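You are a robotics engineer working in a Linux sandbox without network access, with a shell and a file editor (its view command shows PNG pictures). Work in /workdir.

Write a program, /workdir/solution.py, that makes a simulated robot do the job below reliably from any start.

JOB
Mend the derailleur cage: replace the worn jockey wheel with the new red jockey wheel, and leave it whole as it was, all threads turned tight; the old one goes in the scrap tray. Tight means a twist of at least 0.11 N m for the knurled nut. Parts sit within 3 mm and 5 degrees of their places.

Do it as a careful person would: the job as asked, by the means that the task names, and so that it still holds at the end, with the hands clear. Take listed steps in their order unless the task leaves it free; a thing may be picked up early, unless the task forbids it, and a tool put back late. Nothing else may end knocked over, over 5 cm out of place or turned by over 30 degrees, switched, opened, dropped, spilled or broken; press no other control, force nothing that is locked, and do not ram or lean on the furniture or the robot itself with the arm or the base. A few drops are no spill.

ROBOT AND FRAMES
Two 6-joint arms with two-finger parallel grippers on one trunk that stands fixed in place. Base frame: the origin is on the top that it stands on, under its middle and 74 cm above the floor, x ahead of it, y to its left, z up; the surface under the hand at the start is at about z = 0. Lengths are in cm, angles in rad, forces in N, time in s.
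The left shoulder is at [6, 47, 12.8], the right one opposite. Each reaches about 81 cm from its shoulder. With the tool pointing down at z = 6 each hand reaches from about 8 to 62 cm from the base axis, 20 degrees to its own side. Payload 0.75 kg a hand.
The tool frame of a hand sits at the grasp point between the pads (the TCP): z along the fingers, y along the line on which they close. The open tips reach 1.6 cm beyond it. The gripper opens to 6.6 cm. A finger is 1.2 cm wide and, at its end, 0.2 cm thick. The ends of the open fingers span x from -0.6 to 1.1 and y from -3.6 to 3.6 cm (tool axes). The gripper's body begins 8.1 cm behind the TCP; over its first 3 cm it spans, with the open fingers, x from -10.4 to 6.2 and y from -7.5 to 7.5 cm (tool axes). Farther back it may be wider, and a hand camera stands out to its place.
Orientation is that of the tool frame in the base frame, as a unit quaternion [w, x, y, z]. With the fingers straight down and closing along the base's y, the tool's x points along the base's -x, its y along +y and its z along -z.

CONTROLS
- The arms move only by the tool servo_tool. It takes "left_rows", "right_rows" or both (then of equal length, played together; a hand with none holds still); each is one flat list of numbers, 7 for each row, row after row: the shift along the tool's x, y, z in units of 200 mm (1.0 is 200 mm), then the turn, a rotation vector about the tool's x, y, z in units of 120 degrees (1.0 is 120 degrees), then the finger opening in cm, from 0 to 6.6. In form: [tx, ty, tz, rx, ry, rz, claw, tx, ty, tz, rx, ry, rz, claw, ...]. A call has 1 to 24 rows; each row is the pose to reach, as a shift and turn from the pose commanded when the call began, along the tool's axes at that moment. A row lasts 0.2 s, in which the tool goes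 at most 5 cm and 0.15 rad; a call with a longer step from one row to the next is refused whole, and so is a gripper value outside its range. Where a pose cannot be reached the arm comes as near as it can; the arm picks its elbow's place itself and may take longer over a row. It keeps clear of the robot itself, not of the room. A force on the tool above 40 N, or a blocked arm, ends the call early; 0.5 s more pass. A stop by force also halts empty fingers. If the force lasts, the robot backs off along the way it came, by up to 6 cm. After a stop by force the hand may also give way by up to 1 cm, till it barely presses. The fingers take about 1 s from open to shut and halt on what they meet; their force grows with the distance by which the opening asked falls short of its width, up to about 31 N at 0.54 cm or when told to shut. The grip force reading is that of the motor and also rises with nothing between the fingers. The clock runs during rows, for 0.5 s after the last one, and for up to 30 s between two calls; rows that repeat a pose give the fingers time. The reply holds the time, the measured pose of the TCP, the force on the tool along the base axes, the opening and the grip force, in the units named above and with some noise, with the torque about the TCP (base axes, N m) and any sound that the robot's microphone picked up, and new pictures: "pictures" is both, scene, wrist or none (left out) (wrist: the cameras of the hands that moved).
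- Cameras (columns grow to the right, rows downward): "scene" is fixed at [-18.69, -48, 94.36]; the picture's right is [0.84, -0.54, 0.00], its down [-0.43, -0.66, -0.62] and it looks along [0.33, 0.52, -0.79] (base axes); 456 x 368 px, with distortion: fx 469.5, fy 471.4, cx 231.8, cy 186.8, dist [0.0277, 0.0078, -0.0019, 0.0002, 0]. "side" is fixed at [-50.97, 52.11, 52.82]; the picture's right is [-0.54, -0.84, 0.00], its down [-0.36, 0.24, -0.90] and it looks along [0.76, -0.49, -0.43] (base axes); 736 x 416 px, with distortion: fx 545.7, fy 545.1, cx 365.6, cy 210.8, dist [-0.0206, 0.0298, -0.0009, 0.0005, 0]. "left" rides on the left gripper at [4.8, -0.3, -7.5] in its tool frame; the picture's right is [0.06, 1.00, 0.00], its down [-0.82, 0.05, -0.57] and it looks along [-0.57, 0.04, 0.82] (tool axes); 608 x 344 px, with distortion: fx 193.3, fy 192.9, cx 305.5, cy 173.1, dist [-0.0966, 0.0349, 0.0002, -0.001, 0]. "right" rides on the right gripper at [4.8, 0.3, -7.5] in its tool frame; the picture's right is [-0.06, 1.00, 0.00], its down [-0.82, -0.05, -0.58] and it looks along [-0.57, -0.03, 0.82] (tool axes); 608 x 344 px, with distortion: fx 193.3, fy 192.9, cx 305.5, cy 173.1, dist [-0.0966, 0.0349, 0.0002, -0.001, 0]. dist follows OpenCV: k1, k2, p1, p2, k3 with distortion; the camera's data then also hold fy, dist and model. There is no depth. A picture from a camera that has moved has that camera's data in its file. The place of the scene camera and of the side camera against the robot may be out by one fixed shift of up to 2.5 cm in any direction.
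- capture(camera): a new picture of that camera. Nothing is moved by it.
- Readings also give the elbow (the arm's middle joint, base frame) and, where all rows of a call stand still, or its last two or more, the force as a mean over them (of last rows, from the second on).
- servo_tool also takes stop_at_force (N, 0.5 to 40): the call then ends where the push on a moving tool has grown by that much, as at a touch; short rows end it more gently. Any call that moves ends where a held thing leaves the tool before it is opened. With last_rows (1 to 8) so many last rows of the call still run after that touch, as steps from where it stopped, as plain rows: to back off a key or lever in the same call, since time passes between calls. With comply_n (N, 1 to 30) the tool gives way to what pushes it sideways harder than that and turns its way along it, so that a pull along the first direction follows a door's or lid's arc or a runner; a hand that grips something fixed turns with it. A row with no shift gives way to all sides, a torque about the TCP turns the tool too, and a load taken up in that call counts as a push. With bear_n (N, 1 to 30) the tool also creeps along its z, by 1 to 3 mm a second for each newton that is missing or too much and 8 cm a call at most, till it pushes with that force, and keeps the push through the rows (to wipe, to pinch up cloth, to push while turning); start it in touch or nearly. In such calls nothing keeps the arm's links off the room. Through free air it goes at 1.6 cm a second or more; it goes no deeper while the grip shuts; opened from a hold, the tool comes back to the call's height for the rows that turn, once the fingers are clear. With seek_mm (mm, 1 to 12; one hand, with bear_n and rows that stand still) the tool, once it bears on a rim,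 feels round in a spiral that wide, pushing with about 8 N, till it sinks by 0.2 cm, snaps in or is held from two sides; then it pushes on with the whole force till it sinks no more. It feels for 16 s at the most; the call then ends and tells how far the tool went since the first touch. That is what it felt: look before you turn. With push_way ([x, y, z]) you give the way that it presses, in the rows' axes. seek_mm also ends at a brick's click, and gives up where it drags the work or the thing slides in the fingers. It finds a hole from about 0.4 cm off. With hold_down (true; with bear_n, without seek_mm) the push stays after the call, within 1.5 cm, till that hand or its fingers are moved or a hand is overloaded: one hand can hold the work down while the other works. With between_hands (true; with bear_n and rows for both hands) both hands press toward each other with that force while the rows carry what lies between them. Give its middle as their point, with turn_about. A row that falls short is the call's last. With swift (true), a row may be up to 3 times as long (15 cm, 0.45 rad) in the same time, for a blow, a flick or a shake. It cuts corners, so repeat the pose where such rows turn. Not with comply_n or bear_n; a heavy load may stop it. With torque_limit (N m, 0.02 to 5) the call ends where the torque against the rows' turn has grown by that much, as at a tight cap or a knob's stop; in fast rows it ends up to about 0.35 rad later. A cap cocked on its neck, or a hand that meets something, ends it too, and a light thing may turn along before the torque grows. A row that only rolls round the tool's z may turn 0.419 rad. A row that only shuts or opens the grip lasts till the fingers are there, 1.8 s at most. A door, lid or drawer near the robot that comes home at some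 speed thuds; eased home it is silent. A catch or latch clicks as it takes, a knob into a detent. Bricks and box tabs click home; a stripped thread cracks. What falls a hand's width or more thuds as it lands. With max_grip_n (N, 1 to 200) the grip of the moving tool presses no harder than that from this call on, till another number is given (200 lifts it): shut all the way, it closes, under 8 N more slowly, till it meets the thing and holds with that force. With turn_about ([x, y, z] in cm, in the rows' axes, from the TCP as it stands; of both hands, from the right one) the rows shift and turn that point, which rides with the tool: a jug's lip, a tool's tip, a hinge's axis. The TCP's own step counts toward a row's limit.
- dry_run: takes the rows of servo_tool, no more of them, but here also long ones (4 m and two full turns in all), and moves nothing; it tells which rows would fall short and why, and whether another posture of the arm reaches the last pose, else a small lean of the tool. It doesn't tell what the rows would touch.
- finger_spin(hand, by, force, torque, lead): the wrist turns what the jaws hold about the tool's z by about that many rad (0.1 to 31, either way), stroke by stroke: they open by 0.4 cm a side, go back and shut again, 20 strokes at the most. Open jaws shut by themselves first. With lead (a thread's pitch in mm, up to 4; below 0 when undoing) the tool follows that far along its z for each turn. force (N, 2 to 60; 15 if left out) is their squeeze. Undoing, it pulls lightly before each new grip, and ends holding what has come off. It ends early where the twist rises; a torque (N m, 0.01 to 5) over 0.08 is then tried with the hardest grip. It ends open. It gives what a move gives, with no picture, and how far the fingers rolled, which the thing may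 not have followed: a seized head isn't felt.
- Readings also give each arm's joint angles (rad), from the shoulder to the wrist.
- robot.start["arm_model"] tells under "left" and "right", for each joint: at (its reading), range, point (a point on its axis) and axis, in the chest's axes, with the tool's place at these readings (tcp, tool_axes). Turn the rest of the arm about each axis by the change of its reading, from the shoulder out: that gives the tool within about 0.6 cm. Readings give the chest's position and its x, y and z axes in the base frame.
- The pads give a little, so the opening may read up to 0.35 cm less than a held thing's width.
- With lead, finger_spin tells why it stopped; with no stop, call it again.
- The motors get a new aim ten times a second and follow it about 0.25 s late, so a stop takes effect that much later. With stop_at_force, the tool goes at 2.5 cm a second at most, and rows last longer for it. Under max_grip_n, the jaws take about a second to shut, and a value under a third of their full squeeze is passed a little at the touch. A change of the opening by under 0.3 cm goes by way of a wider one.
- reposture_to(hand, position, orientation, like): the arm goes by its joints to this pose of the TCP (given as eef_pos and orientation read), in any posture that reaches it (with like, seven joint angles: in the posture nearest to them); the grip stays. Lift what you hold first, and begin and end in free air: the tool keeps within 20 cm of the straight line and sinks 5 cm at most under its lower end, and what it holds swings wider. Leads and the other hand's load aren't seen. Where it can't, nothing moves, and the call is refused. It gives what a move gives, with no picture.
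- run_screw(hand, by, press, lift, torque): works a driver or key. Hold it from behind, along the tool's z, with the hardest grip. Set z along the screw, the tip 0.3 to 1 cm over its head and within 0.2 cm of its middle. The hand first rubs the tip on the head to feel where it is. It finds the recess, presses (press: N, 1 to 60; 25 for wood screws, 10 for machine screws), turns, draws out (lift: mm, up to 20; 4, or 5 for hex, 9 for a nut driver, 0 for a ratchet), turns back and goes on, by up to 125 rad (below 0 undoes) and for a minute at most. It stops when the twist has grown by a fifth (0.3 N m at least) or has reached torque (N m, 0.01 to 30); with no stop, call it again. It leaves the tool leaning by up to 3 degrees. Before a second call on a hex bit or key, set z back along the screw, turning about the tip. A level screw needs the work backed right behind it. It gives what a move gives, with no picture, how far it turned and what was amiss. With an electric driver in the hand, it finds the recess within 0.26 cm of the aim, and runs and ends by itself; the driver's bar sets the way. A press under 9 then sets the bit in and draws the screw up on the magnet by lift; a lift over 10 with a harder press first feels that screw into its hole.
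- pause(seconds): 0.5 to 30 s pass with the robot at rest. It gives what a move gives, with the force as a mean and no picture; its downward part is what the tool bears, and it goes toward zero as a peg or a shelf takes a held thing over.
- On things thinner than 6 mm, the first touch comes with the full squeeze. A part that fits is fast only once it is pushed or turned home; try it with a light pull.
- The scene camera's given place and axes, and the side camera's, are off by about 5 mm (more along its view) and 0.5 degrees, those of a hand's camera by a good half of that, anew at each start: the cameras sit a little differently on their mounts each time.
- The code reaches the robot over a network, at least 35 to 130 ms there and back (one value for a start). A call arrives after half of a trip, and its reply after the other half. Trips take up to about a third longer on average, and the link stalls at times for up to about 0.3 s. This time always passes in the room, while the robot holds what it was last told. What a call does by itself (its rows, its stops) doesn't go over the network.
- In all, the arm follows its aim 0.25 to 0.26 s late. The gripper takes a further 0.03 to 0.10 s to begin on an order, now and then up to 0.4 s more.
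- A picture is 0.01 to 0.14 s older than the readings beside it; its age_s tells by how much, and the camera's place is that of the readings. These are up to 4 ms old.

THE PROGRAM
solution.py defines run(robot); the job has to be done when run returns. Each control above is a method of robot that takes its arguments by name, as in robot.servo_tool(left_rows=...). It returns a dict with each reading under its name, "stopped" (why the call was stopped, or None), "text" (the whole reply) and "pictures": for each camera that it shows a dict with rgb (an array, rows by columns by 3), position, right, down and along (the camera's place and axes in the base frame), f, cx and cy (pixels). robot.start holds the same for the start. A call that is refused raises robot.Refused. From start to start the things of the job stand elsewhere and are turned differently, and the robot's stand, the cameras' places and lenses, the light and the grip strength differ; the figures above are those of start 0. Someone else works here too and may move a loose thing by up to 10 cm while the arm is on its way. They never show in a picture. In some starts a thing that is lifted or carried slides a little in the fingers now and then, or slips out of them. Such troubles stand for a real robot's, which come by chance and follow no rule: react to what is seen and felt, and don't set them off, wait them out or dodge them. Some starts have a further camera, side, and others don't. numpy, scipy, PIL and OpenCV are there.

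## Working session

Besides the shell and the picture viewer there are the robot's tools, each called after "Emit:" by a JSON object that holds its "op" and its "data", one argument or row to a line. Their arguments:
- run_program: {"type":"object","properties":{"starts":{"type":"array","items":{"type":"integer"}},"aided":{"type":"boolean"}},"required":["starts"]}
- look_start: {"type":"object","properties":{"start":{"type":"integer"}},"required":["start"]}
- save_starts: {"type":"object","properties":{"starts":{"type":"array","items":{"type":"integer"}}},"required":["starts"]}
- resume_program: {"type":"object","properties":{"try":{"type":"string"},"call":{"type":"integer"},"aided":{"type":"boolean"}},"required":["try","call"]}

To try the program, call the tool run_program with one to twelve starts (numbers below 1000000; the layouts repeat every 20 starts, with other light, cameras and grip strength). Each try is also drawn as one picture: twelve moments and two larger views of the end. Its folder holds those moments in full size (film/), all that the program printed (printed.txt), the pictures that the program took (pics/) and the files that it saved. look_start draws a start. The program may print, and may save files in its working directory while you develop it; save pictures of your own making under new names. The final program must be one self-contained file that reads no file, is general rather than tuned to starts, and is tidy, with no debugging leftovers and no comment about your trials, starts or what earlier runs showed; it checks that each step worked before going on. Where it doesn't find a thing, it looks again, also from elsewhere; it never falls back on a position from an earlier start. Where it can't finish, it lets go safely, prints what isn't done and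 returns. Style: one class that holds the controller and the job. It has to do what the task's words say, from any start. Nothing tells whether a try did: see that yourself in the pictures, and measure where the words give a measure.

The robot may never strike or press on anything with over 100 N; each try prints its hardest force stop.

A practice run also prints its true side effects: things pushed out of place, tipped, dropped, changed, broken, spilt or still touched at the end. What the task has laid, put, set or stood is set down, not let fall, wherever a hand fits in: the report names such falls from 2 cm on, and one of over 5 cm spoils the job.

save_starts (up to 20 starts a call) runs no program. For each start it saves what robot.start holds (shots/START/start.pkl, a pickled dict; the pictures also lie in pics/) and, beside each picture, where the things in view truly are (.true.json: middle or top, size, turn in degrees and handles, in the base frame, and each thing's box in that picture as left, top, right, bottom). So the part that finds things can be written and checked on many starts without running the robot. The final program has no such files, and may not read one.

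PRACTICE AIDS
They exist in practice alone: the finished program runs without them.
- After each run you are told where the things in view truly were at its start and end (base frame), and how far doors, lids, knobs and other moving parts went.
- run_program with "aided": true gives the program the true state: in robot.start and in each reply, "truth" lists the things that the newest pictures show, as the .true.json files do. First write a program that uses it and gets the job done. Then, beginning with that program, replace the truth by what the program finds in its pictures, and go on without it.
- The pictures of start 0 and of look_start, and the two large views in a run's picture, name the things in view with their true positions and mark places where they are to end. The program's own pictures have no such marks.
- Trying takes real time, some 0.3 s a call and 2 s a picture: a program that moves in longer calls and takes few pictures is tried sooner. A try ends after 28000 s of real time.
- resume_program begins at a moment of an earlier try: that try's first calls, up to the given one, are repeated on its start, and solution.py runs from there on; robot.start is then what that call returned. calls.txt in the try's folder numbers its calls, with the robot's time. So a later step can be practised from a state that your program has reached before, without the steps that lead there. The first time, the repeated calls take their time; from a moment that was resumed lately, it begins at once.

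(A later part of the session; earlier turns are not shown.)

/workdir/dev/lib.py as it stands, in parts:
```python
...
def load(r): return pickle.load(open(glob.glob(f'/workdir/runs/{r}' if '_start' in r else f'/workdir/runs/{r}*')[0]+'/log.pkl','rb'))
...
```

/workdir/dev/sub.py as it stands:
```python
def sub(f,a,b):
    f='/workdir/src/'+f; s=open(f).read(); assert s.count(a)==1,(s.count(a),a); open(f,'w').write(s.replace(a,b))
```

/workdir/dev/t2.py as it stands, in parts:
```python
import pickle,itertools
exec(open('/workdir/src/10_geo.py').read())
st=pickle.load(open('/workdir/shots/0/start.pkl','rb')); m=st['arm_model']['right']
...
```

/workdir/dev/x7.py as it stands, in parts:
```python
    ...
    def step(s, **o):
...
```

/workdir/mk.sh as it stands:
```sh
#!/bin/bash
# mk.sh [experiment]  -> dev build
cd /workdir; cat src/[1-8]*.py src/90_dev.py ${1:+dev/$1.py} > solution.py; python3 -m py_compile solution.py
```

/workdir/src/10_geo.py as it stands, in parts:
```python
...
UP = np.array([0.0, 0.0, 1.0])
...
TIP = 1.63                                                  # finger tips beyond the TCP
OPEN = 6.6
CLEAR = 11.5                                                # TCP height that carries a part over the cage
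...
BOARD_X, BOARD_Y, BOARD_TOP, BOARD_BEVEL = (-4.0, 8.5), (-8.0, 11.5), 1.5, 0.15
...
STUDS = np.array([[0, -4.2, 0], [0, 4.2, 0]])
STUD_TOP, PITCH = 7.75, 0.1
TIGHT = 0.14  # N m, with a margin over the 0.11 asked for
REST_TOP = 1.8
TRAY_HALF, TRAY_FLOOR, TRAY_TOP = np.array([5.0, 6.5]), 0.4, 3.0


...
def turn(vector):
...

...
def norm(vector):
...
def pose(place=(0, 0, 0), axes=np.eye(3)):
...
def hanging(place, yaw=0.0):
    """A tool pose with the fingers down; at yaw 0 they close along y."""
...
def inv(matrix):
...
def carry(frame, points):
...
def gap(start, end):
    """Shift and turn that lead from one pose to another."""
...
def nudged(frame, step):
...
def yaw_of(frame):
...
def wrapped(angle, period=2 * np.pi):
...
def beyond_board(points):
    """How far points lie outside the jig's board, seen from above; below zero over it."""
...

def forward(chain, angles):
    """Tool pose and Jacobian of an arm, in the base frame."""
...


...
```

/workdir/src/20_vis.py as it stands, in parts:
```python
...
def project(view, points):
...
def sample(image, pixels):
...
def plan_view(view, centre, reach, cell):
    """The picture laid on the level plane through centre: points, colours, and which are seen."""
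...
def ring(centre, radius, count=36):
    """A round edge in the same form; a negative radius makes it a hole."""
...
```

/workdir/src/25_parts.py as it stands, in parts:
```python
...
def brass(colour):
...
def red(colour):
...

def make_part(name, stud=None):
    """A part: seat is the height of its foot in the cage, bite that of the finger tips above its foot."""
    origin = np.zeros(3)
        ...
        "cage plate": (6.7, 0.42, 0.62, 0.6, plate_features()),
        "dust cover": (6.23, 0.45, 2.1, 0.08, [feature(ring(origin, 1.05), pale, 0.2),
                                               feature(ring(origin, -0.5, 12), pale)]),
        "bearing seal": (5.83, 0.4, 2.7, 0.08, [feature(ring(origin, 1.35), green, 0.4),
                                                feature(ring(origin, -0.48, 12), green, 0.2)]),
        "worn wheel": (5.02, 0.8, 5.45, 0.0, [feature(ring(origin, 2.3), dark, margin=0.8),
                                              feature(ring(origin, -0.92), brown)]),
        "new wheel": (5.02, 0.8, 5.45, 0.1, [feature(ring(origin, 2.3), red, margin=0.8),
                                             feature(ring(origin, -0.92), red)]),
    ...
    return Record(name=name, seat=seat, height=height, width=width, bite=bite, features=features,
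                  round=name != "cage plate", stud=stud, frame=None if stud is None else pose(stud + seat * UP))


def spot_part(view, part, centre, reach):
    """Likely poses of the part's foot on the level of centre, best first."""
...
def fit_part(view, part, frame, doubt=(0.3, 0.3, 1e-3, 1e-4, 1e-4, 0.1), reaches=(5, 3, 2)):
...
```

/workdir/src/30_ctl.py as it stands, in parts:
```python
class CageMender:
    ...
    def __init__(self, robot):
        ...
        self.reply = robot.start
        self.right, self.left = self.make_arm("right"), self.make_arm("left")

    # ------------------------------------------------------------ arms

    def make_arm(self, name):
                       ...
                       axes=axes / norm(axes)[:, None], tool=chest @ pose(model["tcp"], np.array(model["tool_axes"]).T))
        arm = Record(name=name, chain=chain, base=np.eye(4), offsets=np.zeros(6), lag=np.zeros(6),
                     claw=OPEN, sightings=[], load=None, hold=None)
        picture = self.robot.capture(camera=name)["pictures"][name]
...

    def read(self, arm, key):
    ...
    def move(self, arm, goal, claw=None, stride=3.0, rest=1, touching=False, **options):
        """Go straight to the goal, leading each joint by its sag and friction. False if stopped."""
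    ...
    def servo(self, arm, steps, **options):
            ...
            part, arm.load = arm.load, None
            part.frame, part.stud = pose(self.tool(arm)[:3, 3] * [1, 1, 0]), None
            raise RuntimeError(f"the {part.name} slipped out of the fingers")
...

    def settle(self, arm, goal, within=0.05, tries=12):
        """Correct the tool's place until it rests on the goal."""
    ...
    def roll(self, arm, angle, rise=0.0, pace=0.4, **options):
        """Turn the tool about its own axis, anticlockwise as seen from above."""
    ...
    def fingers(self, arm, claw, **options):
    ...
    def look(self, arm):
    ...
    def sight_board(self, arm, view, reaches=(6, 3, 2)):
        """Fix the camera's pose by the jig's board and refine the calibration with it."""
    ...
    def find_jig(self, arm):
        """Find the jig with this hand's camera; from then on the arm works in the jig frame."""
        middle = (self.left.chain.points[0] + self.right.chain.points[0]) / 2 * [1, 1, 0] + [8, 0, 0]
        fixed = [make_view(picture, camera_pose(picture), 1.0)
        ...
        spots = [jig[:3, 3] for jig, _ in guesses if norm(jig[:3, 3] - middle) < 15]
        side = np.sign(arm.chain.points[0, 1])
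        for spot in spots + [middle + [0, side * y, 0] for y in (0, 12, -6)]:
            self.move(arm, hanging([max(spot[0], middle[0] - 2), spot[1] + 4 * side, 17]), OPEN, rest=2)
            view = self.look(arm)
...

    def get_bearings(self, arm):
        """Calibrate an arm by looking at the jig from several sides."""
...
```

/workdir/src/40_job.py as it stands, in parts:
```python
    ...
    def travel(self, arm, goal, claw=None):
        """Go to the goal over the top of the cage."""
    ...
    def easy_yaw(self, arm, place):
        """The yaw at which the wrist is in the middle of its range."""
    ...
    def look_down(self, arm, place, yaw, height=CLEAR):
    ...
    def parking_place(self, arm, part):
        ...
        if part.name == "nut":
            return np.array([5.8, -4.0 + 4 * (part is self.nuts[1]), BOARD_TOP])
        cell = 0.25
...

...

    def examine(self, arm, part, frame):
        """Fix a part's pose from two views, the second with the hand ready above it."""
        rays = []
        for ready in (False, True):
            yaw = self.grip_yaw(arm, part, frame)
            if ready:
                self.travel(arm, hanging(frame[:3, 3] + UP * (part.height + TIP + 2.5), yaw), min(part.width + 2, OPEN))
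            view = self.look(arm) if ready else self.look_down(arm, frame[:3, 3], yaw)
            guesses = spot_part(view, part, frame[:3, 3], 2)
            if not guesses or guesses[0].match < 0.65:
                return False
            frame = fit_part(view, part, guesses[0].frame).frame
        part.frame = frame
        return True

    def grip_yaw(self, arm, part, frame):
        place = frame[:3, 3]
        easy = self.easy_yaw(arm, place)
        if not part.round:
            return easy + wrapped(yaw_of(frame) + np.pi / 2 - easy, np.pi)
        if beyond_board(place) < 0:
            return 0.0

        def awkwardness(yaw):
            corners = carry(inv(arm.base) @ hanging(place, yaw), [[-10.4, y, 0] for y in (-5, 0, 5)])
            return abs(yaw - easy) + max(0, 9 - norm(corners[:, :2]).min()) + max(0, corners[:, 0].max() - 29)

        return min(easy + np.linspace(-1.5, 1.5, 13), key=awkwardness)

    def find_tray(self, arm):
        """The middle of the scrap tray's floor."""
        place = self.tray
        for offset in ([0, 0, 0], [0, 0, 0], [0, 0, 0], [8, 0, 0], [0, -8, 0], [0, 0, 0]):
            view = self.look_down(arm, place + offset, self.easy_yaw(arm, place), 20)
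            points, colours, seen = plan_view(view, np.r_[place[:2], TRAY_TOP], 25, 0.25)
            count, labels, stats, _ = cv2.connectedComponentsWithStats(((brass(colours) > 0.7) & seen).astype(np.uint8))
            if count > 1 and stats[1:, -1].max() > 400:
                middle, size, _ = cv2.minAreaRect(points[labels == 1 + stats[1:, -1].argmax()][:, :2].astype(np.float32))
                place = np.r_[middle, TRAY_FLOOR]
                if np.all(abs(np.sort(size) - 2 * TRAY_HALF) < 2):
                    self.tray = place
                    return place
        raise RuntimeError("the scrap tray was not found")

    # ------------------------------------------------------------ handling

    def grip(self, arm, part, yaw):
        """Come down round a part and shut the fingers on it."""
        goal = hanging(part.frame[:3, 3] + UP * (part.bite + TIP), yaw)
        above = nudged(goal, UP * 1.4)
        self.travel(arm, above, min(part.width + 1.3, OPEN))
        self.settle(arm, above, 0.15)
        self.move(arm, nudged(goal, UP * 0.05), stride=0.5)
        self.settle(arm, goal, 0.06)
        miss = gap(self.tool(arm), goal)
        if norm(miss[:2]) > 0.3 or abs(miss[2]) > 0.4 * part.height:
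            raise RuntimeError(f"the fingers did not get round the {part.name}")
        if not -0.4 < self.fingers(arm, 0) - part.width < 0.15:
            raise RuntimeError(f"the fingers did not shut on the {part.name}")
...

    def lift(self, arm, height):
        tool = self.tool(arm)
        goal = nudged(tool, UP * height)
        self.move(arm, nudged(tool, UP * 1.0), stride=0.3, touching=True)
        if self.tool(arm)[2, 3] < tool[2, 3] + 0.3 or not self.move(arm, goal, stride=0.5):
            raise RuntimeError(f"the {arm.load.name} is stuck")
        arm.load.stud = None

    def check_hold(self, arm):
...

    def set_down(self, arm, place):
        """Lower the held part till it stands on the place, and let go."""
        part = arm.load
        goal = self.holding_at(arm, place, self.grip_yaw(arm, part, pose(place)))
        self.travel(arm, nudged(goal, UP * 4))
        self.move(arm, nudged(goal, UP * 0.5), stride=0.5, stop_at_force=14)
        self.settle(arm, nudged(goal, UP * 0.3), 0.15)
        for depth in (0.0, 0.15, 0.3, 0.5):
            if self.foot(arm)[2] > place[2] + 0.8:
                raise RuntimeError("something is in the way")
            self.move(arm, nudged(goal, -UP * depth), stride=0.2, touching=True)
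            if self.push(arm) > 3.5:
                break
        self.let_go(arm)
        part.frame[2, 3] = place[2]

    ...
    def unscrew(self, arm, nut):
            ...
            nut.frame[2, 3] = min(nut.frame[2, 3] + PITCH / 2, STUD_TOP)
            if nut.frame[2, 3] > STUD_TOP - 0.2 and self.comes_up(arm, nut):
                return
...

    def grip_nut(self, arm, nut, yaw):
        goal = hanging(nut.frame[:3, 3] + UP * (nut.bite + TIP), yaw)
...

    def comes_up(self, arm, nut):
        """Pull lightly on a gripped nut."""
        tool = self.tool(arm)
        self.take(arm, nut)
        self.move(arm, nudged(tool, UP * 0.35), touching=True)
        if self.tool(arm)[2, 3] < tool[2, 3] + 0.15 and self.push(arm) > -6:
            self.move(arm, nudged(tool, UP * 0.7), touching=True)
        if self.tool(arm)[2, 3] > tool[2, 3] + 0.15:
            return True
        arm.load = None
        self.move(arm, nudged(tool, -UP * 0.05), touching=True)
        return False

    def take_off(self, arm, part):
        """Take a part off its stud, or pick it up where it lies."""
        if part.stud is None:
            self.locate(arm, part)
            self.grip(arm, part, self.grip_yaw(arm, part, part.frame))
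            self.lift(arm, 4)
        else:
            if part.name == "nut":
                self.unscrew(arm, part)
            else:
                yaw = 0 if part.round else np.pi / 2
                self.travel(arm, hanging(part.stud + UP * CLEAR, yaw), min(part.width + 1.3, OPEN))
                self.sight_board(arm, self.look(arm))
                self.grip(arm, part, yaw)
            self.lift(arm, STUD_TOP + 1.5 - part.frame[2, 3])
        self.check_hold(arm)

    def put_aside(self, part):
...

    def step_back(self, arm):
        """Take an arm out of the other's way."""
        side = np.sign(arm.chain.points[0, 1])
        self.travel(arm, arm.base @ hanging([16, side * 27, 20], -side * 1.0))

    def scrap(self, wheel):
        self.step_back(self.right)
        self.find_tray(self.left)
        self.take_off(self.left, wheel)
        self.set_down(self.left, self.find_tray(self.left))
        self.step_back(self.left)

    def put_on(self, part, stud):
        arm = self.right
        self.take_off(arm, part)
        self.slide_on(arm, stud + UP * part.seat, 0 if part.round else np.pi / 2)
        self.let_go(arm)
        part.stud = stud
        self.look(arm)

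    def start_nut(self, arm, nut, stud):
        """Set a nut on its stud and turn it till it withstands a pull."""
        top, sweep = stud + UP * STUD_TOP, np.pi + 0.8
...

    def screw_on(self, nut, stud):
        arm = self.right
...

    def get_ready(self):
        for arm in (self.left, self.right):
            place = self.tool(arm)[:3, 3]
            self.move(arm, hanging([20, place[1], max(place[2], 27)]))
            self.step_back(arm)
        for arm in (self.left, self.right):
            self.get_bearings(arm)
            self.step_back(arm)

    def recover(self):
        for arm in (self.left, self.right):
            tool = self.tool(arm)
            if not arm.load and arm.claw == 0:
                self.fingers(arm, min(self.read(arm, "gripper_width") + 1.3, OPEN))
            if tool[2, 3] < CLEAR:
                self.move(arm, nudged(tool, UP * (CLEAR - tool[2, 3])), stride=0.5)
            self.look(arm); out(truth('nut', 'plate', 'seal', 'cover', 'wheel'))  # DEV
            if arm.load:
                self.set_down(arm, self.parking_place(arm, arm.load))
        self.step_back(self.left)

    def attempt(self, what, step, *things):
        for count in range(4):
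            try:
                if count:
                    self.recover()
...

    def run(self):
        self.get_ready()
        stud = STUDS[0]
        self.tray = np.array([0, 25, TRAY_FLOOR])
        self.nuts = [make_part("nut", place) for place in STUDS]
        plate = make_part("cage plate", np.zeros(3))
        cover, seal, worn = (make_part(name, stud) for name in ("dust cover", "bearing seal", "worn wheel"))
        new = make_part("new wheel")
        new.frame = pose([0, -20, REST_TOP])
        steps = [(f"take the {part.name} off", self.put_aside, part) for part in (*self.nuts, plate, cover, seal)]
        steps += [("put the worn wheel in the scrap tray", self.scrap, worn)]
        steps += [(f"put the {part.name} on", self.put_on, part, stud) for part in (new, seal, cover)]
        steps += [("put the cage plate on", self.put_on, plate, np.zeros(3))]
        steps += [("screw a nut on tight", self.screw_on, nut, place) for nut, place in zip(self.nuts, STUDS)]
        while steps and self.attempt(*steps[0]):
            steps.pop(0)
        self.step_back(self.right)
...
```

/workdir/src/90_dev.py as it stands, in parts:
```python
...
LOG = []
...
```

```bash
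cd /workdir && cp src/40_job.py dev/40_job_013.py && python3 - <<'E'
import re
exec(open('dev/sub.py').read())
def method(f,name,new):
    p='/workdir/src/'+f; s=open(p).read()
    m=re.search(r'^    def '+name+r'\(.*?(?=^    def |^    # ---|\Z)',s,re.S|re.M); assert m,name
    new=new.strip('\n')+'\n\n' if new else ''
    open(p,'w').write((s[:m.start()]+new+s[m.end():]).rstrip('\n')+'\n')
open('dev/sub.py','a').write('''
import re
def method(f,name,new):
    p='/workdir/src/'+f; s=open(p).read()
    m=re.search(r'^    def '+name+r'\\(.*?(?=^    def |^    # ---|\\Z)',s,re.S|re.M); assert m,name
    new=new.strip('\\n')+'\\n\\n' if new else ''
    open(p,'w').write((s[:m.start()]+new+s[m.end():]).rstrip('\\n')+'\\n')
''')
J='40_job.py'
sub('10_geo.py','''def forward(chain''','''def crossing(lines):
    """The point nearest to some lines, each given by two of its points."""
    across = [np.eye(3) - np.outer(b - a, b - a) / norm(b - a) ** 2 for a, b in lines]
    return np.linalg.solve(sum(across), sum(matrix @ a for matrix, (a, _) in zip(across, lines)))


def forward(chain''')
sub('10_geo.py','TIGHT = 0.14 ','TIGHT = 0.16 ')
sub('25_parts.py','def make_part(name, stud=None):\n    """A part: seat is the height of its foot in the cage, bite that of the finger tips above its foot."""',
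 'def make_part(name, stud):\n    """A part on its stud: seat is the height of its foot there, bite that of the finger tips above its foot."""')
sub('25_parts.py','''round=name != "cage plate", stud=stud, frame=None if stud is None else pose(stud + seat * UP))''',
 '''round=name != "cage plate", stud=stud, mounted=True, frame=pose(stud + seat * UP))''')
sub('25_parts.py','(6.23, 0.45, 2.1, 0.08,','(6.23, 0.45, 2.1, 0.15,')
sub('25_parts.py','(5.83, 0.4, 2.7, 0.08,','(5.83, 0.4, 2.7, 0.09,')
sub('25_parts.py','(5.02, 0.8, 5.45, 0.0,','(5.02, 0.8, 5.45, 0.1,')
sub('30_ctl.py','part.frame, part.stud = pose(self.tool(arm)[:3, 3] * [1, 1, 0]), None','part.frame, part.mounted = self.tool(arm) @ arm.hold, False\n            part.frame[2, 3] = 0')
sub('30_ctl.py','''        arm = Record(name=name, chain''','''        arm = Record(name=name, side=np.sign(chain.points[0, 1]), chain''')
sub('30_ctl.py','''offsets=np.zeros(6), lag=np.zeros(6),
                     claw''','''offsets=np.zeros(6),
                     lag=np.zeros(6), claw''')
s=open('src/30_ctl.py').read().replace('        side = np.sign(arm.chain.points[0, 1])\n','').replace('side * y','arm.side * y').replace('4 * side','4 * arm.side'); open('src/30_ctl.py','w').write(s)
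method(J,'step_back','''
    def step_back(self, arm):
        """Take an arm out of the other's way."""
        self.travel(arm, arm.base @ hanging([16, arm.side * 27, 20], -arm.side))
''')
method(J,'locate','''
    def survey(self, arm, first=()):
        """Look at the bench from above, one stretch after another: yields each place with its view."""
        for place in [*first, *(np.array([x, arm.side * y, 0.0]) for x, y in LOOKOUTS)]:
            yield place, self.look_down(arm, place, 0 if beyond_board(place) < 0 else self.easy_yaw(arm, place), 18)

    def locate(self, arm, part):
        """Find a loose part, first where it was last seen and then all round."""
        if part.frame is not None and self.examine(arm, part, part.frame):
            return
        for place, view in self.survey(arm, [] if part.frame is None else [part.frame[:3, 3]]):
            guesses = spot_part(view, part, np.r_[place[:2], BOARD_TOP / 2], 16)
            guesses += [guess for guess in spot_part(view, part, UP * part.seat, 7) if abs(guess.frame[0, 3]) < 3]
            for guess in sorted(guesses, key=lambda guess: -guess.match)[:4]:
                if guess.match > 0.6 and self.could_lie(arm, part, guess.frame) and self.examine(arm, part, guess.frame):
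                    return
        raise RuntimeError(f"the {part.name} was not found")

    def could_lie(self, arm, part, frame):
        """False for places out of reach and for those of parts that look alike."""
        place = frame[:3, 3]
        in_base = carry(inv(arm.base), place)
        taken = [*STUDS, *(other.frame[:3, 3] for other in self.parts if other is not part and other.round)]
        return (norm((place - part.stud)[:2]) < 0.5 or not part.round or norm((taken - place)[:, :2]).min() > 1) \\
            and in_base[0] < 36 and norm(in_base - arm.chain.points[0]) < 62 and -1 < place[2] < STUD_TOP + 0.6
''')
sub('10_geo.py','REST_TOP = 1.8\n','REST_TOP = 1.8\nLOOKOUTS = [(4, 20), (4, 5), (8, 30), (14, 10), (-2, 26), (4, -8)]  # places to search from, y towards the arm\n')
method(J,'examine','''
    def examine(self, arm, part, frame):
        """Fix a part's height from two sides, and its pose with the hand ready above it."""
        def seen(view, reach):
            guesses = spot_part(view, part, frame[:3, 3], reach)
            return fit_part(view, part, guesses[0].frame).frame if guesses and guesses[0].match > 0.62 else None

        yaw, sights = self.grip_yaw(arm, part, frame), []
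        for side in (-3, 3):
            view = self.look_down(arm, frame[:3, 3] + turn(UP * yaw) @ [0, side, 0], yaw)
            frame = seen(view, 2)
            if frame is None:
                return False
            sights.append((view.camera[:3, 3], frame[:3, 3] + UP * part.height))
        place = frame[:3, 3] = crossing(sights) - UP * part.height
        out('triangulated', part.name, place)  # DEV
        if not self.could_lie(arm, part, frame):
            return False
        if norm((place - part.stud)[:2]) < 0.3 and place[2] > part.seat - 0.6:
            part.mounted = True
            part.frame = pose(part.stud + UP * (np.clip(place[2], part.seat, STUD_TOP) if part.name == "nut" else part.seat))
            return True
        for level in (BOARD_TOP,) if beyond_board(place) < 0 else (0, REST_TOP):
            if abs(place[2] - level) < 0.6:
                frame[2, 3] = level
        ready = hanging(frame[:3, 3] + UP * (part.height + TIP + 2.5), self.grip_yaw(arm, part, frame))
        self.travel(arm, ready, min(part.width + 2, OPEN))
        frame = seen(self.look(arm), 1.5)
        if frame is not None:
            part.frame = frame
        return frame is not None
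''')
method(J,'find_tray','''
    def find_tray(self, arm):
        """The middle of the scrap tray's floor."""
        for place, view in self.survey(arm, self.trays[-1:]):
            for closer in (False, True):
                if closer:
                    view = self.look_down(arm, place, self.easy_yaw(arm, place), 20)
                points, colours, seen = plan_view(view, np.r_[place[:2], TRAY_TOP], 25, 0.25)
                count, labels, stats, _ = cv2.connectedComponentsWithStats(((brass(colours) > 0.7) & seen).astype(np.uint8))
                if count < 2 or stats[1:, -1].max() < 400:
                    break
                middle, size, _ = cv2.minAreaRect(points[labels == 1 + stats[1:, -1].argmax()][:, :2].astype(np.float32))
                place = np.r_[middle, TRAY_FLOOR]
                out('tray', place, size)  # DEV
                if np.all(abs(np.sort(size) - 2 * TRAY_HALF) < 2):
                    self.trays.append(place)
                    return place
        raise RuntimeError("the scrap tray was not found")

    def worn_stud(self, arm):
        """The stud whose wheel is not red."""
        for y in (0, -3, 3):
            view = self.look_down(arm, np.array([0, y, 6.0]), 0, 14)
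            shares = [(red(sample(view.image, project(view, ring(stud + 5.8 * UP, 1.9)[:1]))) > 0.5).mean() for stud in STUDS]
            out('red shares', shares)  # DEV
            if np.ptp(shares) > 0.15:
                return STUDS[np.argmin(shares)]
        raise RuntimeError("the worn wheel was not told from the good one")
''')
method(J,'grip','''
    def touch_down(self, arm, goal, depth=0.7):
        """Go down by small steps, from just above the goal, till the tool bears on something."""
        self.move(arm, nudged(goal, UP * 0.3), stride=0.5, touching=True)
        for drop in np.arange(-0.1, depth, 0.15):
            if self.push(arm) > 4 and self.tool(arm)[2, 3] > goal[2, 3] - drop + 0.2:
                return True
            self.move(arm, nudged(goal, -UP * drop), stride=0.2, touching=True)
        return self.push(arm) > 4

    def grip(self, arm, part, yaw):
        """Come down round a part, feel for the ground under a loose one, and shut the fingers."""
        def tips_at(height):
            return hanging(part.frame[:3, 3] + UP * (height + TIP), yaw)

        self.travel(arm, tips_at(part.bite + 1.4), min(part.width + 1.3, OPEN))
        self.settle(arm, tips_at(part.bite + 1.4), 0.15)
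        if not part.mounted:
            ground = tips_at(0 if part.round else part.height)
            if self.touch_down(arm, ground):
                higher = gap(ground, self.tool(arm))[2]
                out('ground', part.name, '%.2f' % higher)  # DEV
                part.frame[2, 3] += min(higher, 0.35)
        self.move(arm, tips_at(part.bite + 0.05), stride=0.5, touching=True)
        self.settle(arm, tips_at(part.bite), 0.06)
        miss = gap(self.tool(arm), tips_at(part.bite))
        if norm(miss[:2]) > 0.3 or abs(miss[2]) > 0.4 * part.height:
            raise RuntimeError(f"the fingers did not get round the {part.name}")
        if not -0.4 < self.fingers(arm, 0) - part.width < 0.15:
            raise RuntimeError(f"the fingers did not shut on the {part.name}")
        self.take(arm, part)
''')
method(J,'lift','''
    def lift(self, arm, height):
        tool = self.tool(arm)
        self.move(arm, nudged(tool, UP), stride=0.3, touching=True)
        if self.push(arm) < -9 or not self.move(arm, nudged(tool, UP * height), stride=0.5):
            raise RuntimeError(f"the {arm.load.name} is stuck")
        arm.load.mounted = False
''')
method(J,'set_down','''
    def set_down(self, arm, place):
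        """Lower the held part till it stands on the place, and let go."""
        part = arm.load
        goal = self.holding_at(arm, place, self.grip_yaw(arm, part, pose(place)))
        self.travel(arm, nudged(goal, UP * 4))
        self.move(arm, nudged(goal, UP * 0.6), stride=0.5, stop_at_force=14)
        self.settle(arm, nudged(goal, UP * 0.6), 0.2)
        if self.foot(arm)[2] > place[2] + 1:
            raise RuntimeError("something is in the way")
        self.touch_down(arm, goal)
        self.let_go(arm)
        part.frame[2, 3] = place[2]
''')
method(J,'unscrew','''
    def grip_nut(self, arm, nut, yaw, back=0.0):
        goal = hanging(nut.frame[:3, 3] + UP * (nut.bite + TIP), yaw) @ pose([back, 0, 0])
        self.move(arm, goal, stride=0.5)
        self.settle(arm, goal, 0.06 if back else 0.09)
        if not -0.6 < self.fingers(arm, 0.7) - nut.width < 0.15:
            raise RuntimeError("the fingers did not shut on the nut")

    def wrench(self, arm, nut, way):
        """Give a nut a short, strong turn; true if it withstood the twist that counts as tight.

        Pressed into the notch between the fingers' edges, it takes more twist than between their pads.
        """
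        self.grip_nut(arm, nut, self.easy_yaw(arm, nut.stud) - 0.1 - 0.25 * way, 0.55)
        press = np.array([-0.7, -0.4 * way, -0.1, 0, 0, 0])
        self.servo(arm, [press / 2, press])
        withstood = way < 0 and not self.roll(arm, -0.5, pace=0.1, torque_limit=TIGHT)
        if withstood or way > 0:
            self.roll(arm, -0.3 if withstood else 0.5, pace=0.15)
        self.servo(arm, [-press / 2, -press])
        self.fingers(arm, 3.0)
        return withstood

    def unscrew(self, arm, nut):
        """Slacken a nut and turn it back, half a turn at a time, till a light pull lifts it."""
        self.travel(arm, hanging(nut.stud + UP * CLEAR), 3.0)
        self.sight_board(arm, self.look(arm))
        for _ in range(8):
            self.grip_nut(arm, nut, 0)
            if self.roll(arm, 0.6, pace=0.1, torque_limit=SNUG):
                break
            self.fingers(arm, 3.0)
            for _ in range(2):
                self.wrench(arm, nut, 1)
        else:
            raise RuntimeError("the nut does not come loose")
        for _ in range(24):
            self.fingers(arm, 3.0)
            self.roll_to(arm, 0)
            self.grip_nut(arm, nut, 0)
            self.roll(arm, np.pi, PITCH / 2)
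            nut.frame[2, 3] = min(nut.frame[2, 3] + PITCH / 2, STUD_TOP)
            if nut.frame[2, 3] > STUD_TOP - 0.1 and self.comes_up(arm, nut):
                return
        raise RuntimeError("the nut does not come off")

    def roll_to(self, arm, yaw):
        self.roll(arm, yaw - np.pi / 2 - wrapped(yaw_of(self.tool(arm)) - np.pi / 2))
''')
s=open('src/'+J).read(); i=s.rindex('    def grip_nut'); k=s.index('    def comes_up'); open('src/'+J,'w').write(s[:i]+s[k:])
method(J,'comes_up','''
    def comes_up(self, arm, nut):
        """Pull lightly on a gripped nut."""
        tool = self.tool(arm)
        for pull in (0.35, 0.7, 1.0):
            self.move(arm, nudged(tool, UP * pull), touching=True)
            if self.push(arm) < -7:
                break
            if self.tool(arm)[2, 3] > tool[2, 3] + 0.35:
                nut.frame[2, 3] += gap(tool, self.tool(arm))[2]
                nut.mounted = False
                self.take(arm, nut)
                return True
        arm.load, nut.mounted = None, True
        self.move(arm, nudged(tool, -UP * 0.05), touching=True)
        return False
''')
method(J,'take_off','''
    def take_off(self, arm, part):
        """Take a part off its stud, or pick it up where it lies."""
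        if not part.mounted:
            self.locate(arm, part)
        if not part.mounted:
            self.grip(arm, part, self.grip_yaw(arm, part, part.frame))
        elif part.name == "nut":
            self.unscrew(arm, part)
        else:
            yaw = 0 if part.round else np.pi / 2
            self.travel(arm, hanging(part.stud + UP * CLEAR, yaw), min(part.width + 1.3, OPEN))
            self.sight_board(arm, self.look(arm))
            self.grip(arm, part, yaw)
        self.lift(arm, min(STUD_TOP + 1.8 - part.frame[2, 3], 4.2))
        self.check_hold(arm)
''')
method(J,'scrap','''
    def scrap(self, wheel):
        arm = self.left
        self.step_back(self.right)
        self.find_tray(arm)
        self.take_off(arm, wheel)
        self.set_down(arm, self.find_tray(arm))
        tray = self.find_tray(arm)
        if not self.lies_at(self.look_down(arm, tray, self.easy_yaw(arm, tray)), wheel, tray, 3.5):
            raise RuntimeError("the worn wheel is not seen in the tray")
        self.step_back(arm)

    def lies_at(self, view, part, place, within):
        out('lies', part.name, [(round(float(g.match), 2), g.frame[:3, 3] - place) for g in spot_part(view, part, place, within + 1)])  # DEV
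        return any(guess.match > 0.6 and norm(guess.frame[:3, 3] - place) < within
                   for guess in spot_part(view, part, place, within + 1))
''')
method(J,'put_on','''
    def put_on(self, part):
        arm, place, yaw = self.right, part.stud + UP * part.seat, 0 if part.round else np.pi / 2
        self.take_off(arm, part)
        self.slide_on(arm, place, yaw)
        self.let_go(arm)
        if not self.lies_at(self.look_down(arm, place, 0), part, place, 0.3):
            raise RuntimeError(f"the {part.name} is not seen in its place")
        part.mounted = True
''')
method(J,'start_nut','''
    def start_nut(self, arm, nut):
        """Set a nut on its stud and turn it till it withstands a pull."""
        top, sweep = nut.stud + UP * STUD_TOP, np.pi + 0.8
        self.travel(arm, self.holding_at(arm, top + UP, np.pi))
        for _ in range(6):
            self.sight_board(arm, self.check_hold(arm))
            self.settle(arm, self.holding_at(arm, top + 0.15 * UP, np.pi), 0.05, 20)
            for depth in (0.1, 0.25, 0.4):
                self.move(arm, self.holding_at(arm, top - depth * UP, np.pi), stride=0.1, touching=True)
                if self.push(arm) > 4:
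                    break
            out('nut at', self.foot(arm) - top)  # DEV
            self.roll(arm, -sweep, pace=0.25)
            nut.frame = pose(np.r_[top[:2], self.foot(arm)[2]])
            if not self.comes_up(arm, nut):
                nut.frame = pose(top - UP * PITCH / 2)
                self.fingers(arm, 3.0)
                return
            self.roll_to(arm, np.pi)
        raise RuntimeError("the nut does not take the thread")
''')
method(J,'screw_on','''
    def screw_on(self, nut):
        """Run a nut down till it is snug, then wrench it till it has twice withstood the full twist."""
        arm = self.right
        if nut.mounted:
            self.travel(arm, hanging(nut.stud + UP * CLEAR, np.pi), 3.0)
        else:
            self.take_off(arm, nut)
            self.start_nut(arm, nut)
        for _ in range(24):
            self.roll_to(arm, np.pi)
            self.grip_nut(arm, nut, np.pi)
            snug = not self.roll(arm, -np.pi, -PITCH / 2, pace=0.2, torque_limit=SNUG)
            turned = abs(wrapped(yaw_of(self.tool(arm)) - np.pi))
            nut.frame[2, 3] = max(nut.frame[2, 3] - PITCH * turned / (2 * np.pi), nut.seat)
            self.fingers(arm, 3.0)
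            if snug and turned < 1:
                break
        else:
            raise RuntimeError("the nut does not come snug")
        out('snug at', nut.frame[2, 3] - nut.seat)  # DEV
        if nut.frame[2, 3] > nut.seat + 0.25:
            self.take_off(arm, nut)
            raise RuntimeError("the nut jammed above its seat")
        proofs = 0
        for _ in range(10):
            proofs += self.wrench(arm, nut, -1)
            self.look(arm); out('wrenched', proofs, truth('nut'))  # DEV
            if proofs == 3:
                self.move(arm, nudged(self.tool(arm), UP * 3), stride=1.0)
                return
        raise RuntimeError("the nut does not come tight")
''')
sub(J,'till it has twice withstood','till it has three times withstood')
method(J,'get_ready','''
    def get_ready(self):
        """Calibrate both arms and make sure that everything for the job is there."""
        for arm in (self.left, self.right):
            place = carry(inv(arm.base), self.tool(arm)[:3, 3])
            self.move(arm, arm.base @ hanging([20, place[1], max(place[2], 27)]))
            self.step_back(arm)
        for arm in (self.left, self.right):
            self.get_bearings(arm)
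            self.step_back(arm)
        stud = self.worn_stud(self.right)
        self.parts = [make_part("nut", place) for place in STUDS] + [make_part("cage plate", np.zeros(3))]
        self.parts += [make_part(name, stud) for name in ("dust cover", "bearing seal", "worn wheel", "new wheel")]
        new = self.parts[-1]
        new.mounted, new.frame = False, None
        self.locate(self.right, new)
''')
sub('30_ctl.py','''        middle = (self.left''','''        arm.base, arm.sightings = np.eye(4), []
        middle = (self.left''')
sub('30_ctl.py','''self.make_arm("left")
''','''self.make_arm("left")
        self.parts, self.trays = [], []
''')
sub(J,'-4.0 + 4 * (part is self.nuts[1])','part.stud[1] / 2 - 2')
method(J,'recover','''
    def recover(self):
        """After a mishap: let go of what is fast, set down what is loose, and get clear of the work."""
        for arm in (self.left, self.right):
            tool = self.tool(arm)
            if arm.load and arm.load.mounted:
                self.let_go(arm)
            elif not arm.load and arm.claw < 1:
                self.fingers(arm, min(self.read(arm, "gripper_width") + 1.3, OPEN))
            if tool[2, 3] < CLEAR - 0.5:
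                self.move(arm, nudged(tool, UP * (CLEAR - tool[2, 3])), stride=0.5)
            self.look(arm); out(truth('nut', 'plate', 'seal', 'cover', 'wheel'))  # DEV
            if arm.load:
                self.set_down(arm, self.parking_place(arm, arm.load))
        self.step_back(self.left)
''')
method(J,'attempt','''
    def attempt(self, what, step, *things, tries=6):
        for count in range(tries):
            try:
                if count:
                    self.recover()
                step(*things)
                return True
            except (RuntimeError, self.robot.Refused) as mishap:
                print(len(LOG), end=' '); out('MISHAP', what, mishap)  # DEV
                print(f"Trouble while trying to {what}: {mishap}.")
        return False
''')
method(J,'run','''
    def run(self):
        if not self.attempt("find the cage and the new wheel", self.get_ready, tries=3):
            print("Not done: nothing has been touched, the worn wheel is still in the cage.")
            return
        *nuts, plate, cover, seal, worn, new = self.parts
        steps = [(f"take the {part.name} off", self.put_aside, part) for part in (*nuts, plate, cover, seal)]
        steps += [("put the worn wheel in the scrap tray", self.scrap, worn)]
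        steps += [(f"put the {part.name} on", self.put_on, part) for part in (new, seal, cover, plate)]
        steps += [("screw a nut on tight", self.screw_on, nut) for nut in nuts]
        while steps and self.attempt(*steps[0]):
            steps.pop(0)
        self.attempt("let go", self.recover, tries=2)
        self.attempt("get the hands clear", self.step_back, self.right, tries=2)
        print("Not done: " + "; ".join(step[0] for step in steps) if steps else "The cage is mended.")
''')
E
./mk.sh; cat > dev/rep.sh <<'E'
#!/bin/bash
# rep.sh RUN pattern
for d in /workdir/runs/$1_start*; do echo "== $(basename $d)"; grep -E "^($2)" $d/out.txt | cut -c1-${3:-200}; done
E
chmod +x dev/rep.sh
```

```text
(no output)
```

Emit:
{"op": "run_program", "data": {
  "starts": [3,5,4],
  "aided": true
}}

```text
start 3: the program ran to its end; ended at 84 s after 66 calls; force stops 0; side effects: cage nut is still touched; picture: runs/024_start3/film.png
truly, at the start (base frame, cm): red jockey wheel middle [12.0, 4.2, 5.4], turned -90.0 degrees; bearing seal middle [12.0, 4.2, 6.0], turned -90.0 degrees; red jockey wheel middle [11.3, -20.3, 2.2], turned -113.0 degrees; bearing seal middle [12.0, -4.2, 6.0], turned -90.0 degrees; dust cover middle [12.0, -4.2, 6.4], turned -90.0 degrees; cage plate middle [12.0, 0.0, 7.3], turned -90.0 degrees; knurled nut middle [12.0, 4.2, 7.7], turned -90.0 degrees; knurled nut middle [12.0, -4.2, 7.7], turned -90.0 degrees; worn jockey wheel middle [12.0, -4.2, 5.4], turned -90.0 degrees; scrap tray top [12.0, 28.0, 0.4], turned -90.0 degrees; leaflet middle [42.4, -11.7, 13.3], turned -106.0 degrees; wheel rest middle [11.3, -20.3, 0.9], turned -113.0 degrees; scrap tray middle [12.0, 28.0, 1.5], turned -90.0 degrees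; oil can middle [49.8, 43.1, 9.3], turned -104.0 degrees
truly, at the end (base frame, cm): red jockey wheel middle [12.0, 4.2, 5.4], turned -90.0 degrees; bearing seal middle [12.0, 4.2, 6.0], turned -90.0 degrees; red jockey wheel middle [11.3, -20.3, 2.2], turned -113.0 degrees; bearing seal middle [12.0, -4.2, 6.0], turned -90.0 degrees; dust cover middle [12.0, -4.2, 6.4], turned -90.0 degrees; cage plate middle [12.0, 0.0, 7.3], turned -90.0 degrees; knurled nut middle [12.0, 4.2, 7.7], turned -90.0 degrees; knurled nut middle [12.0, -4.2, 7.7], turned -90.0 degrees; worn jockey wheel middle [12.0, -4.2, 5.4], turned -90.0 degrees; scrap tray top [12.0, 28.0, 0.4], turned -90.0 degrees; wheel rest middle [11.3, -20.3, 0.9], turned -113.0 degrees; scrap tray middle [12.0, 28.0, 1.5], turned -90.0 degrees; leaflet middle [42.4, -11.7, 13.3], turned -106.0 degrees; oil can middle [49.8, 43.1, 9.3], turned -104.0 degrees
Traceback (most recent call last):
  File "solution.py", line 1128, in run
    experiment(j) if 'experiment' in globals() else j.run()
                                                    ~~~~~^^
  File "solution.py", line 1084, in run
    while steps and self.attempt(*steps[0]):
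                    ~~~~~~~~~~~~^^^^^^^^^^^
  File "solution.py", line 1068, in attempt
    step(*things)
    ~~~~^^^^^^^^^
  File "solution.py", line 947, in put_aside
    self.take_off(self.right, part)
    ~~~~~~~~~~~~~^^^^^^^^^^^^^^^^^^
  File "solution.py", line 936, in take_off
    self.unscrew(arm, part)
    ~~~~~~~~~~~~^^^^^^^^^^^
  File "solution.py", line 893, in unscrew
    if self.roll(arm, 0.6, pace=0.1, torque_limit=SNUG):
                                                  ^^^^
NameError: name 'SNUG' is not defined
calls 67 pics 23 cpu 4

start 5: the program ran to its end; ended at 87 s after 66 calls; force stops 0; side effects: cage nut is still touched; picture: runs/024_start5/film.png
truly, at the start (base frame, cm): red jockey wheel middle [12.0, -0.8, 5.4], turned -90.0 degrees; bearing seal middle [12.0, -0.8, 6.0], turned -90.0 degrees; red jockey wheel middle [5.5, -17.8, 2.2], turned -53.0 degrees; bearing seal middle [12.0, -9.2, 6.0], turned -90.0 degrees; cage plate middle [12.0, -5.0, 7.3], turned -90.0 degrees; knurled nut middle [12.0, -0.8, 7.7], turned -90.0 degrees; knurled nut middle [12.0, -9.2, 7.7], turned -90.0 degrees; worn jockey wheel middle [12.0, -9.2, 5.4], turned -90.0 degrees; scrap tray top [12.0, 23.0, 0.4], turned -90.0 degrees; leaflet middle [45.4, -9.9, 13.3], turned -99.0 degrees; wheel rest middle [5.5, -17.8, 0.9], turned -53.0 degrees; scrap tray middle [12.0, 23.0, 1.5], turned -90.0 degrees; oil can middle [49.8, 38.0, 9.3], turned -104.0 degrees; masking tape middle [52.2, -48.0, 1.3], turned -76.0 degrees
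truly, at the end (base frame, cm): red jockey wheel middle [12.0, -0.8, 5.4], turned -90.0 degrees; bearing seal middle [12.0, -0.8, 6.0], turned -90.0 degrees; red jockey wheel middle [5.5, -17.8, 2.2], turned -53.0 degrees; bearing seal middle [12.0, -9.2, 6.0], turned -90.0 degrees; cage plate middle [12.0, -5.0, 7.3], turned -90.0 degrees; knurled nut middle [12.0, -0.8, 7.7], turned -90.0 degrees; knurled nut middle [12.0, -9.2, 7.7], turned -90.0 degrees; worn jockey wheel middle [12.0, -9.2, 5.4], turned -90.0 degrees; scrap tray top [12.0, 23.0, 0.4], turned -90.0 degrees; wheel rest middle [5.5, -17.8, 0.9], turned -53.0 degrees; scrap tray middle [12.0, 23.0, 1.5], turned -90.0 degrees; leaflet middle [45.4, -9.9, 13.3], turned -99.0 degrees; oil can middle [49.8, 38.0, 9.3], turned -104.0 degrees
Traceback (most recent call last):
  File "solution.py", line 1128, in run
    experiment(j) if 'experiment' in globals() else j.run()
                                                    ~~~~~^^
  File "solution.py", line 1084, in run
    while steps and self.attempt(*steps[0]):
                    ~~~~~~~~~~~~^^^^^^^^^^^
  File "solution.py", line 1068, in attempt
    step(*things)
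    ~~~~^^^^^^^^^
  File "solution.py", line 947, in put_aside
    self.take_off(self.right, part)
    ~~~~~~~~~~~~~^^^^^^^^^^^^^^^^^^
  File "solution.py", line 936, in take_off
    self.unscrew(arm, part)
    ~~~~~~~~~~~~^^^^^^^^^^^
  File "solution.py", line 893, in unscrew
    if self.roll(arm, 0.6, pace=0.1, torque_limit=SNUG):
                                                  ^^^^
NameError: name 'SNUG' is not defined
calls 67 pics 23 cpu 4

start 4: the program ran to its end; ended at 88 s after 68 calls; force stops 0; side effects: cage nut is still touched; picture: runs/024_start4/film.png
truly, at the start (base frame, cm): red jockey wheel middle [12.0, 4.2, 5.4], turned -90.0 degrees; bearing seal middle [12.0, 4.2, 6.0], turned -90.0 degrees; dust cover middle [12.0, 4.2, 6.4], turned -90.0 degrees; red jockey wheel middle [11.8, -26.6, 2.2], turned -85.0 degrees; bearing seal middle [12.0, -4.2, 6.0], turned -90.0 degrees; cage plate middle [12.0, 0.0, 7.3], turned -90.0 degrees; knurled nut middle [12.0, 4.2, 7.7], turned -90.0 degrees; knurled nut middle [12.0, -4.2, 7.7], turned -90.0 degrees; worn jockey wheel middle [12.0, -4.2, 5.4], turned -90.0 degrees; scrap tray top [12.0, 28.0, 0.4], turned -90.0 degrees; leaflet middle [38.7, 7.0, 13.3], turned -72.0 degrees; oil can middle [49.8, 43.1, 9.3], turned -104.0 degrees; scrap tray middle [12.0, 28.0, 1.5], turned -90.0 degrees; wheel rest middle [11.8, -26.6, 0.9], turned -85.0 degrees
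truly, at the end (base frame, cm): red jockey wheel middle [12.0, 4.2, 5.4], turned -90.0 degrees; bearing seal middle [12.0, 4.2, 6.0], turned -90.0 degrees; dust cover middle [12.0, 4.2, 6.4], turned -90.0 degrees; red jockey wheel middle [11.8, -26.6, 2.2], turned -85.0 degrees; bearing seal middle [12.0, -4.2, 6.0], turned -90.0 degrees; cage plate middle [12.0, 0.0, 7.3], turned -90.0 degrees; knurled nut middle [12.0, 4.2, 7.7], turned -90.0 degrees; knurled nut middle [12.0, -4.2, 7.7], turned -90.0 degrees; worn jockey wheel middle [12.0, -4.2, 5.4], turned -90.0 degrees; scrap tray top [12.0, 28.0, 0.4], turned -90.0 degrees; scrap tray middle [12.0, 28.0, 1.5], turned -90.0 degrees; wheel rest middle [11.8, -26.6, 0.9], turned -85.0 degrees; leaflet middle [38.7, 7.0, 13.3], turned -72.0 degrees; oil can middle [49.8, 43.1, 9.3], turned -104.0 degrees
Traceback (most recent call last):
  File "solution.py", line 1128, in run
    experiment(j) if 'experiment' in globals() else j.run()
                                                    ~~~~~^^
  File "solution.py", line 1084, in run
    while steps and self.attempt(*steps[0]):
                    ~~~~~~~~~~~~^^^^^^^^^^^
  File "solution.py", line 1068, in attempt
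    step(*things)
    ~~~~^^^^^^^^^
  File "solution.py", line 947, in put_aside
    self.take_off(self.right, part)
    ~~~~~~~~~~~~~^^^^^^^^^^^^^^^^^^
  File "solution.py", line 936, in take_off
    self.unscrew(arm, part)
    ~~~~~~~~~~~~^^^^^^^^^^^
  File "solution.py", line 893, in unscrew
    if self.roll(arm, 0.6, pace=0.1, torque_limit=SNUG):
                                                  ^^^^
NameError: name 'SNUG' is not defined
calls 69 pics 23 cpu 4
```

```bash
cd /workdir && python3 - <<'E'
exec(open('dev/sub.py').read())
sub('10_geo.py','TIGHT = 0.16  # N m, with a margin over the 0.11 asked for','SNUG, TIGHT = 0.08, 0.16  # N m; tight has a margin over the 0.11 asked for')
E
cat > dev/names.py <<'E'
import dis,builtins,re,types
src=open('/workdir/solution.py').read(); g={}; c=compile(src,'s','exec'); exec(c,g)
def walk(c):
    for i in dis.get_instructions(c):
        if i.opname=='LOAD_GLOBAL' and i.argval not in g and not hasattr(builtins,i.argval) and i.argval!='experiment': print('UNDEFINED',i.argval,c.co_name)
    for k in c.co_consts:
        if isinstance(k,types.CodeType): walk(k)
walk(c)
for m in set(re.findall(r'self\.(\w+)\(',src)):
    if not hasattr(g['CageMender'],m): print('NO METHOD',m)
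for m in re.findall(r'def (\w+)\(',src)+[k for k in g if k.isupper()]:
    if len(re.findall(r'\b'+m+r'\b',src))<2 and not m.startswith('__'): print('UNUSED',m)
E
echo 'python3 dev/names.py' >> mk.sh; ./mk.sh; dev/rep.sh 024 'tri|red'
```

```text
== 024_start3
red shares [np.float64(0.0), np.float64(0.5833333333333334)]
triangulated new wheel [ -0.79 -20.46   1.89]
== 024_start4
red shares [np.float64(0.0), np.float64(0.6111111111111112)]
triangulated new wheel [ -0.11 -26.68   1.86]
== 024_start5
red shares [np.float64(0.0), np.float64(0.5555555555555556)]
triangulated new wheel [ -6.5  -12.85   1.79]
```

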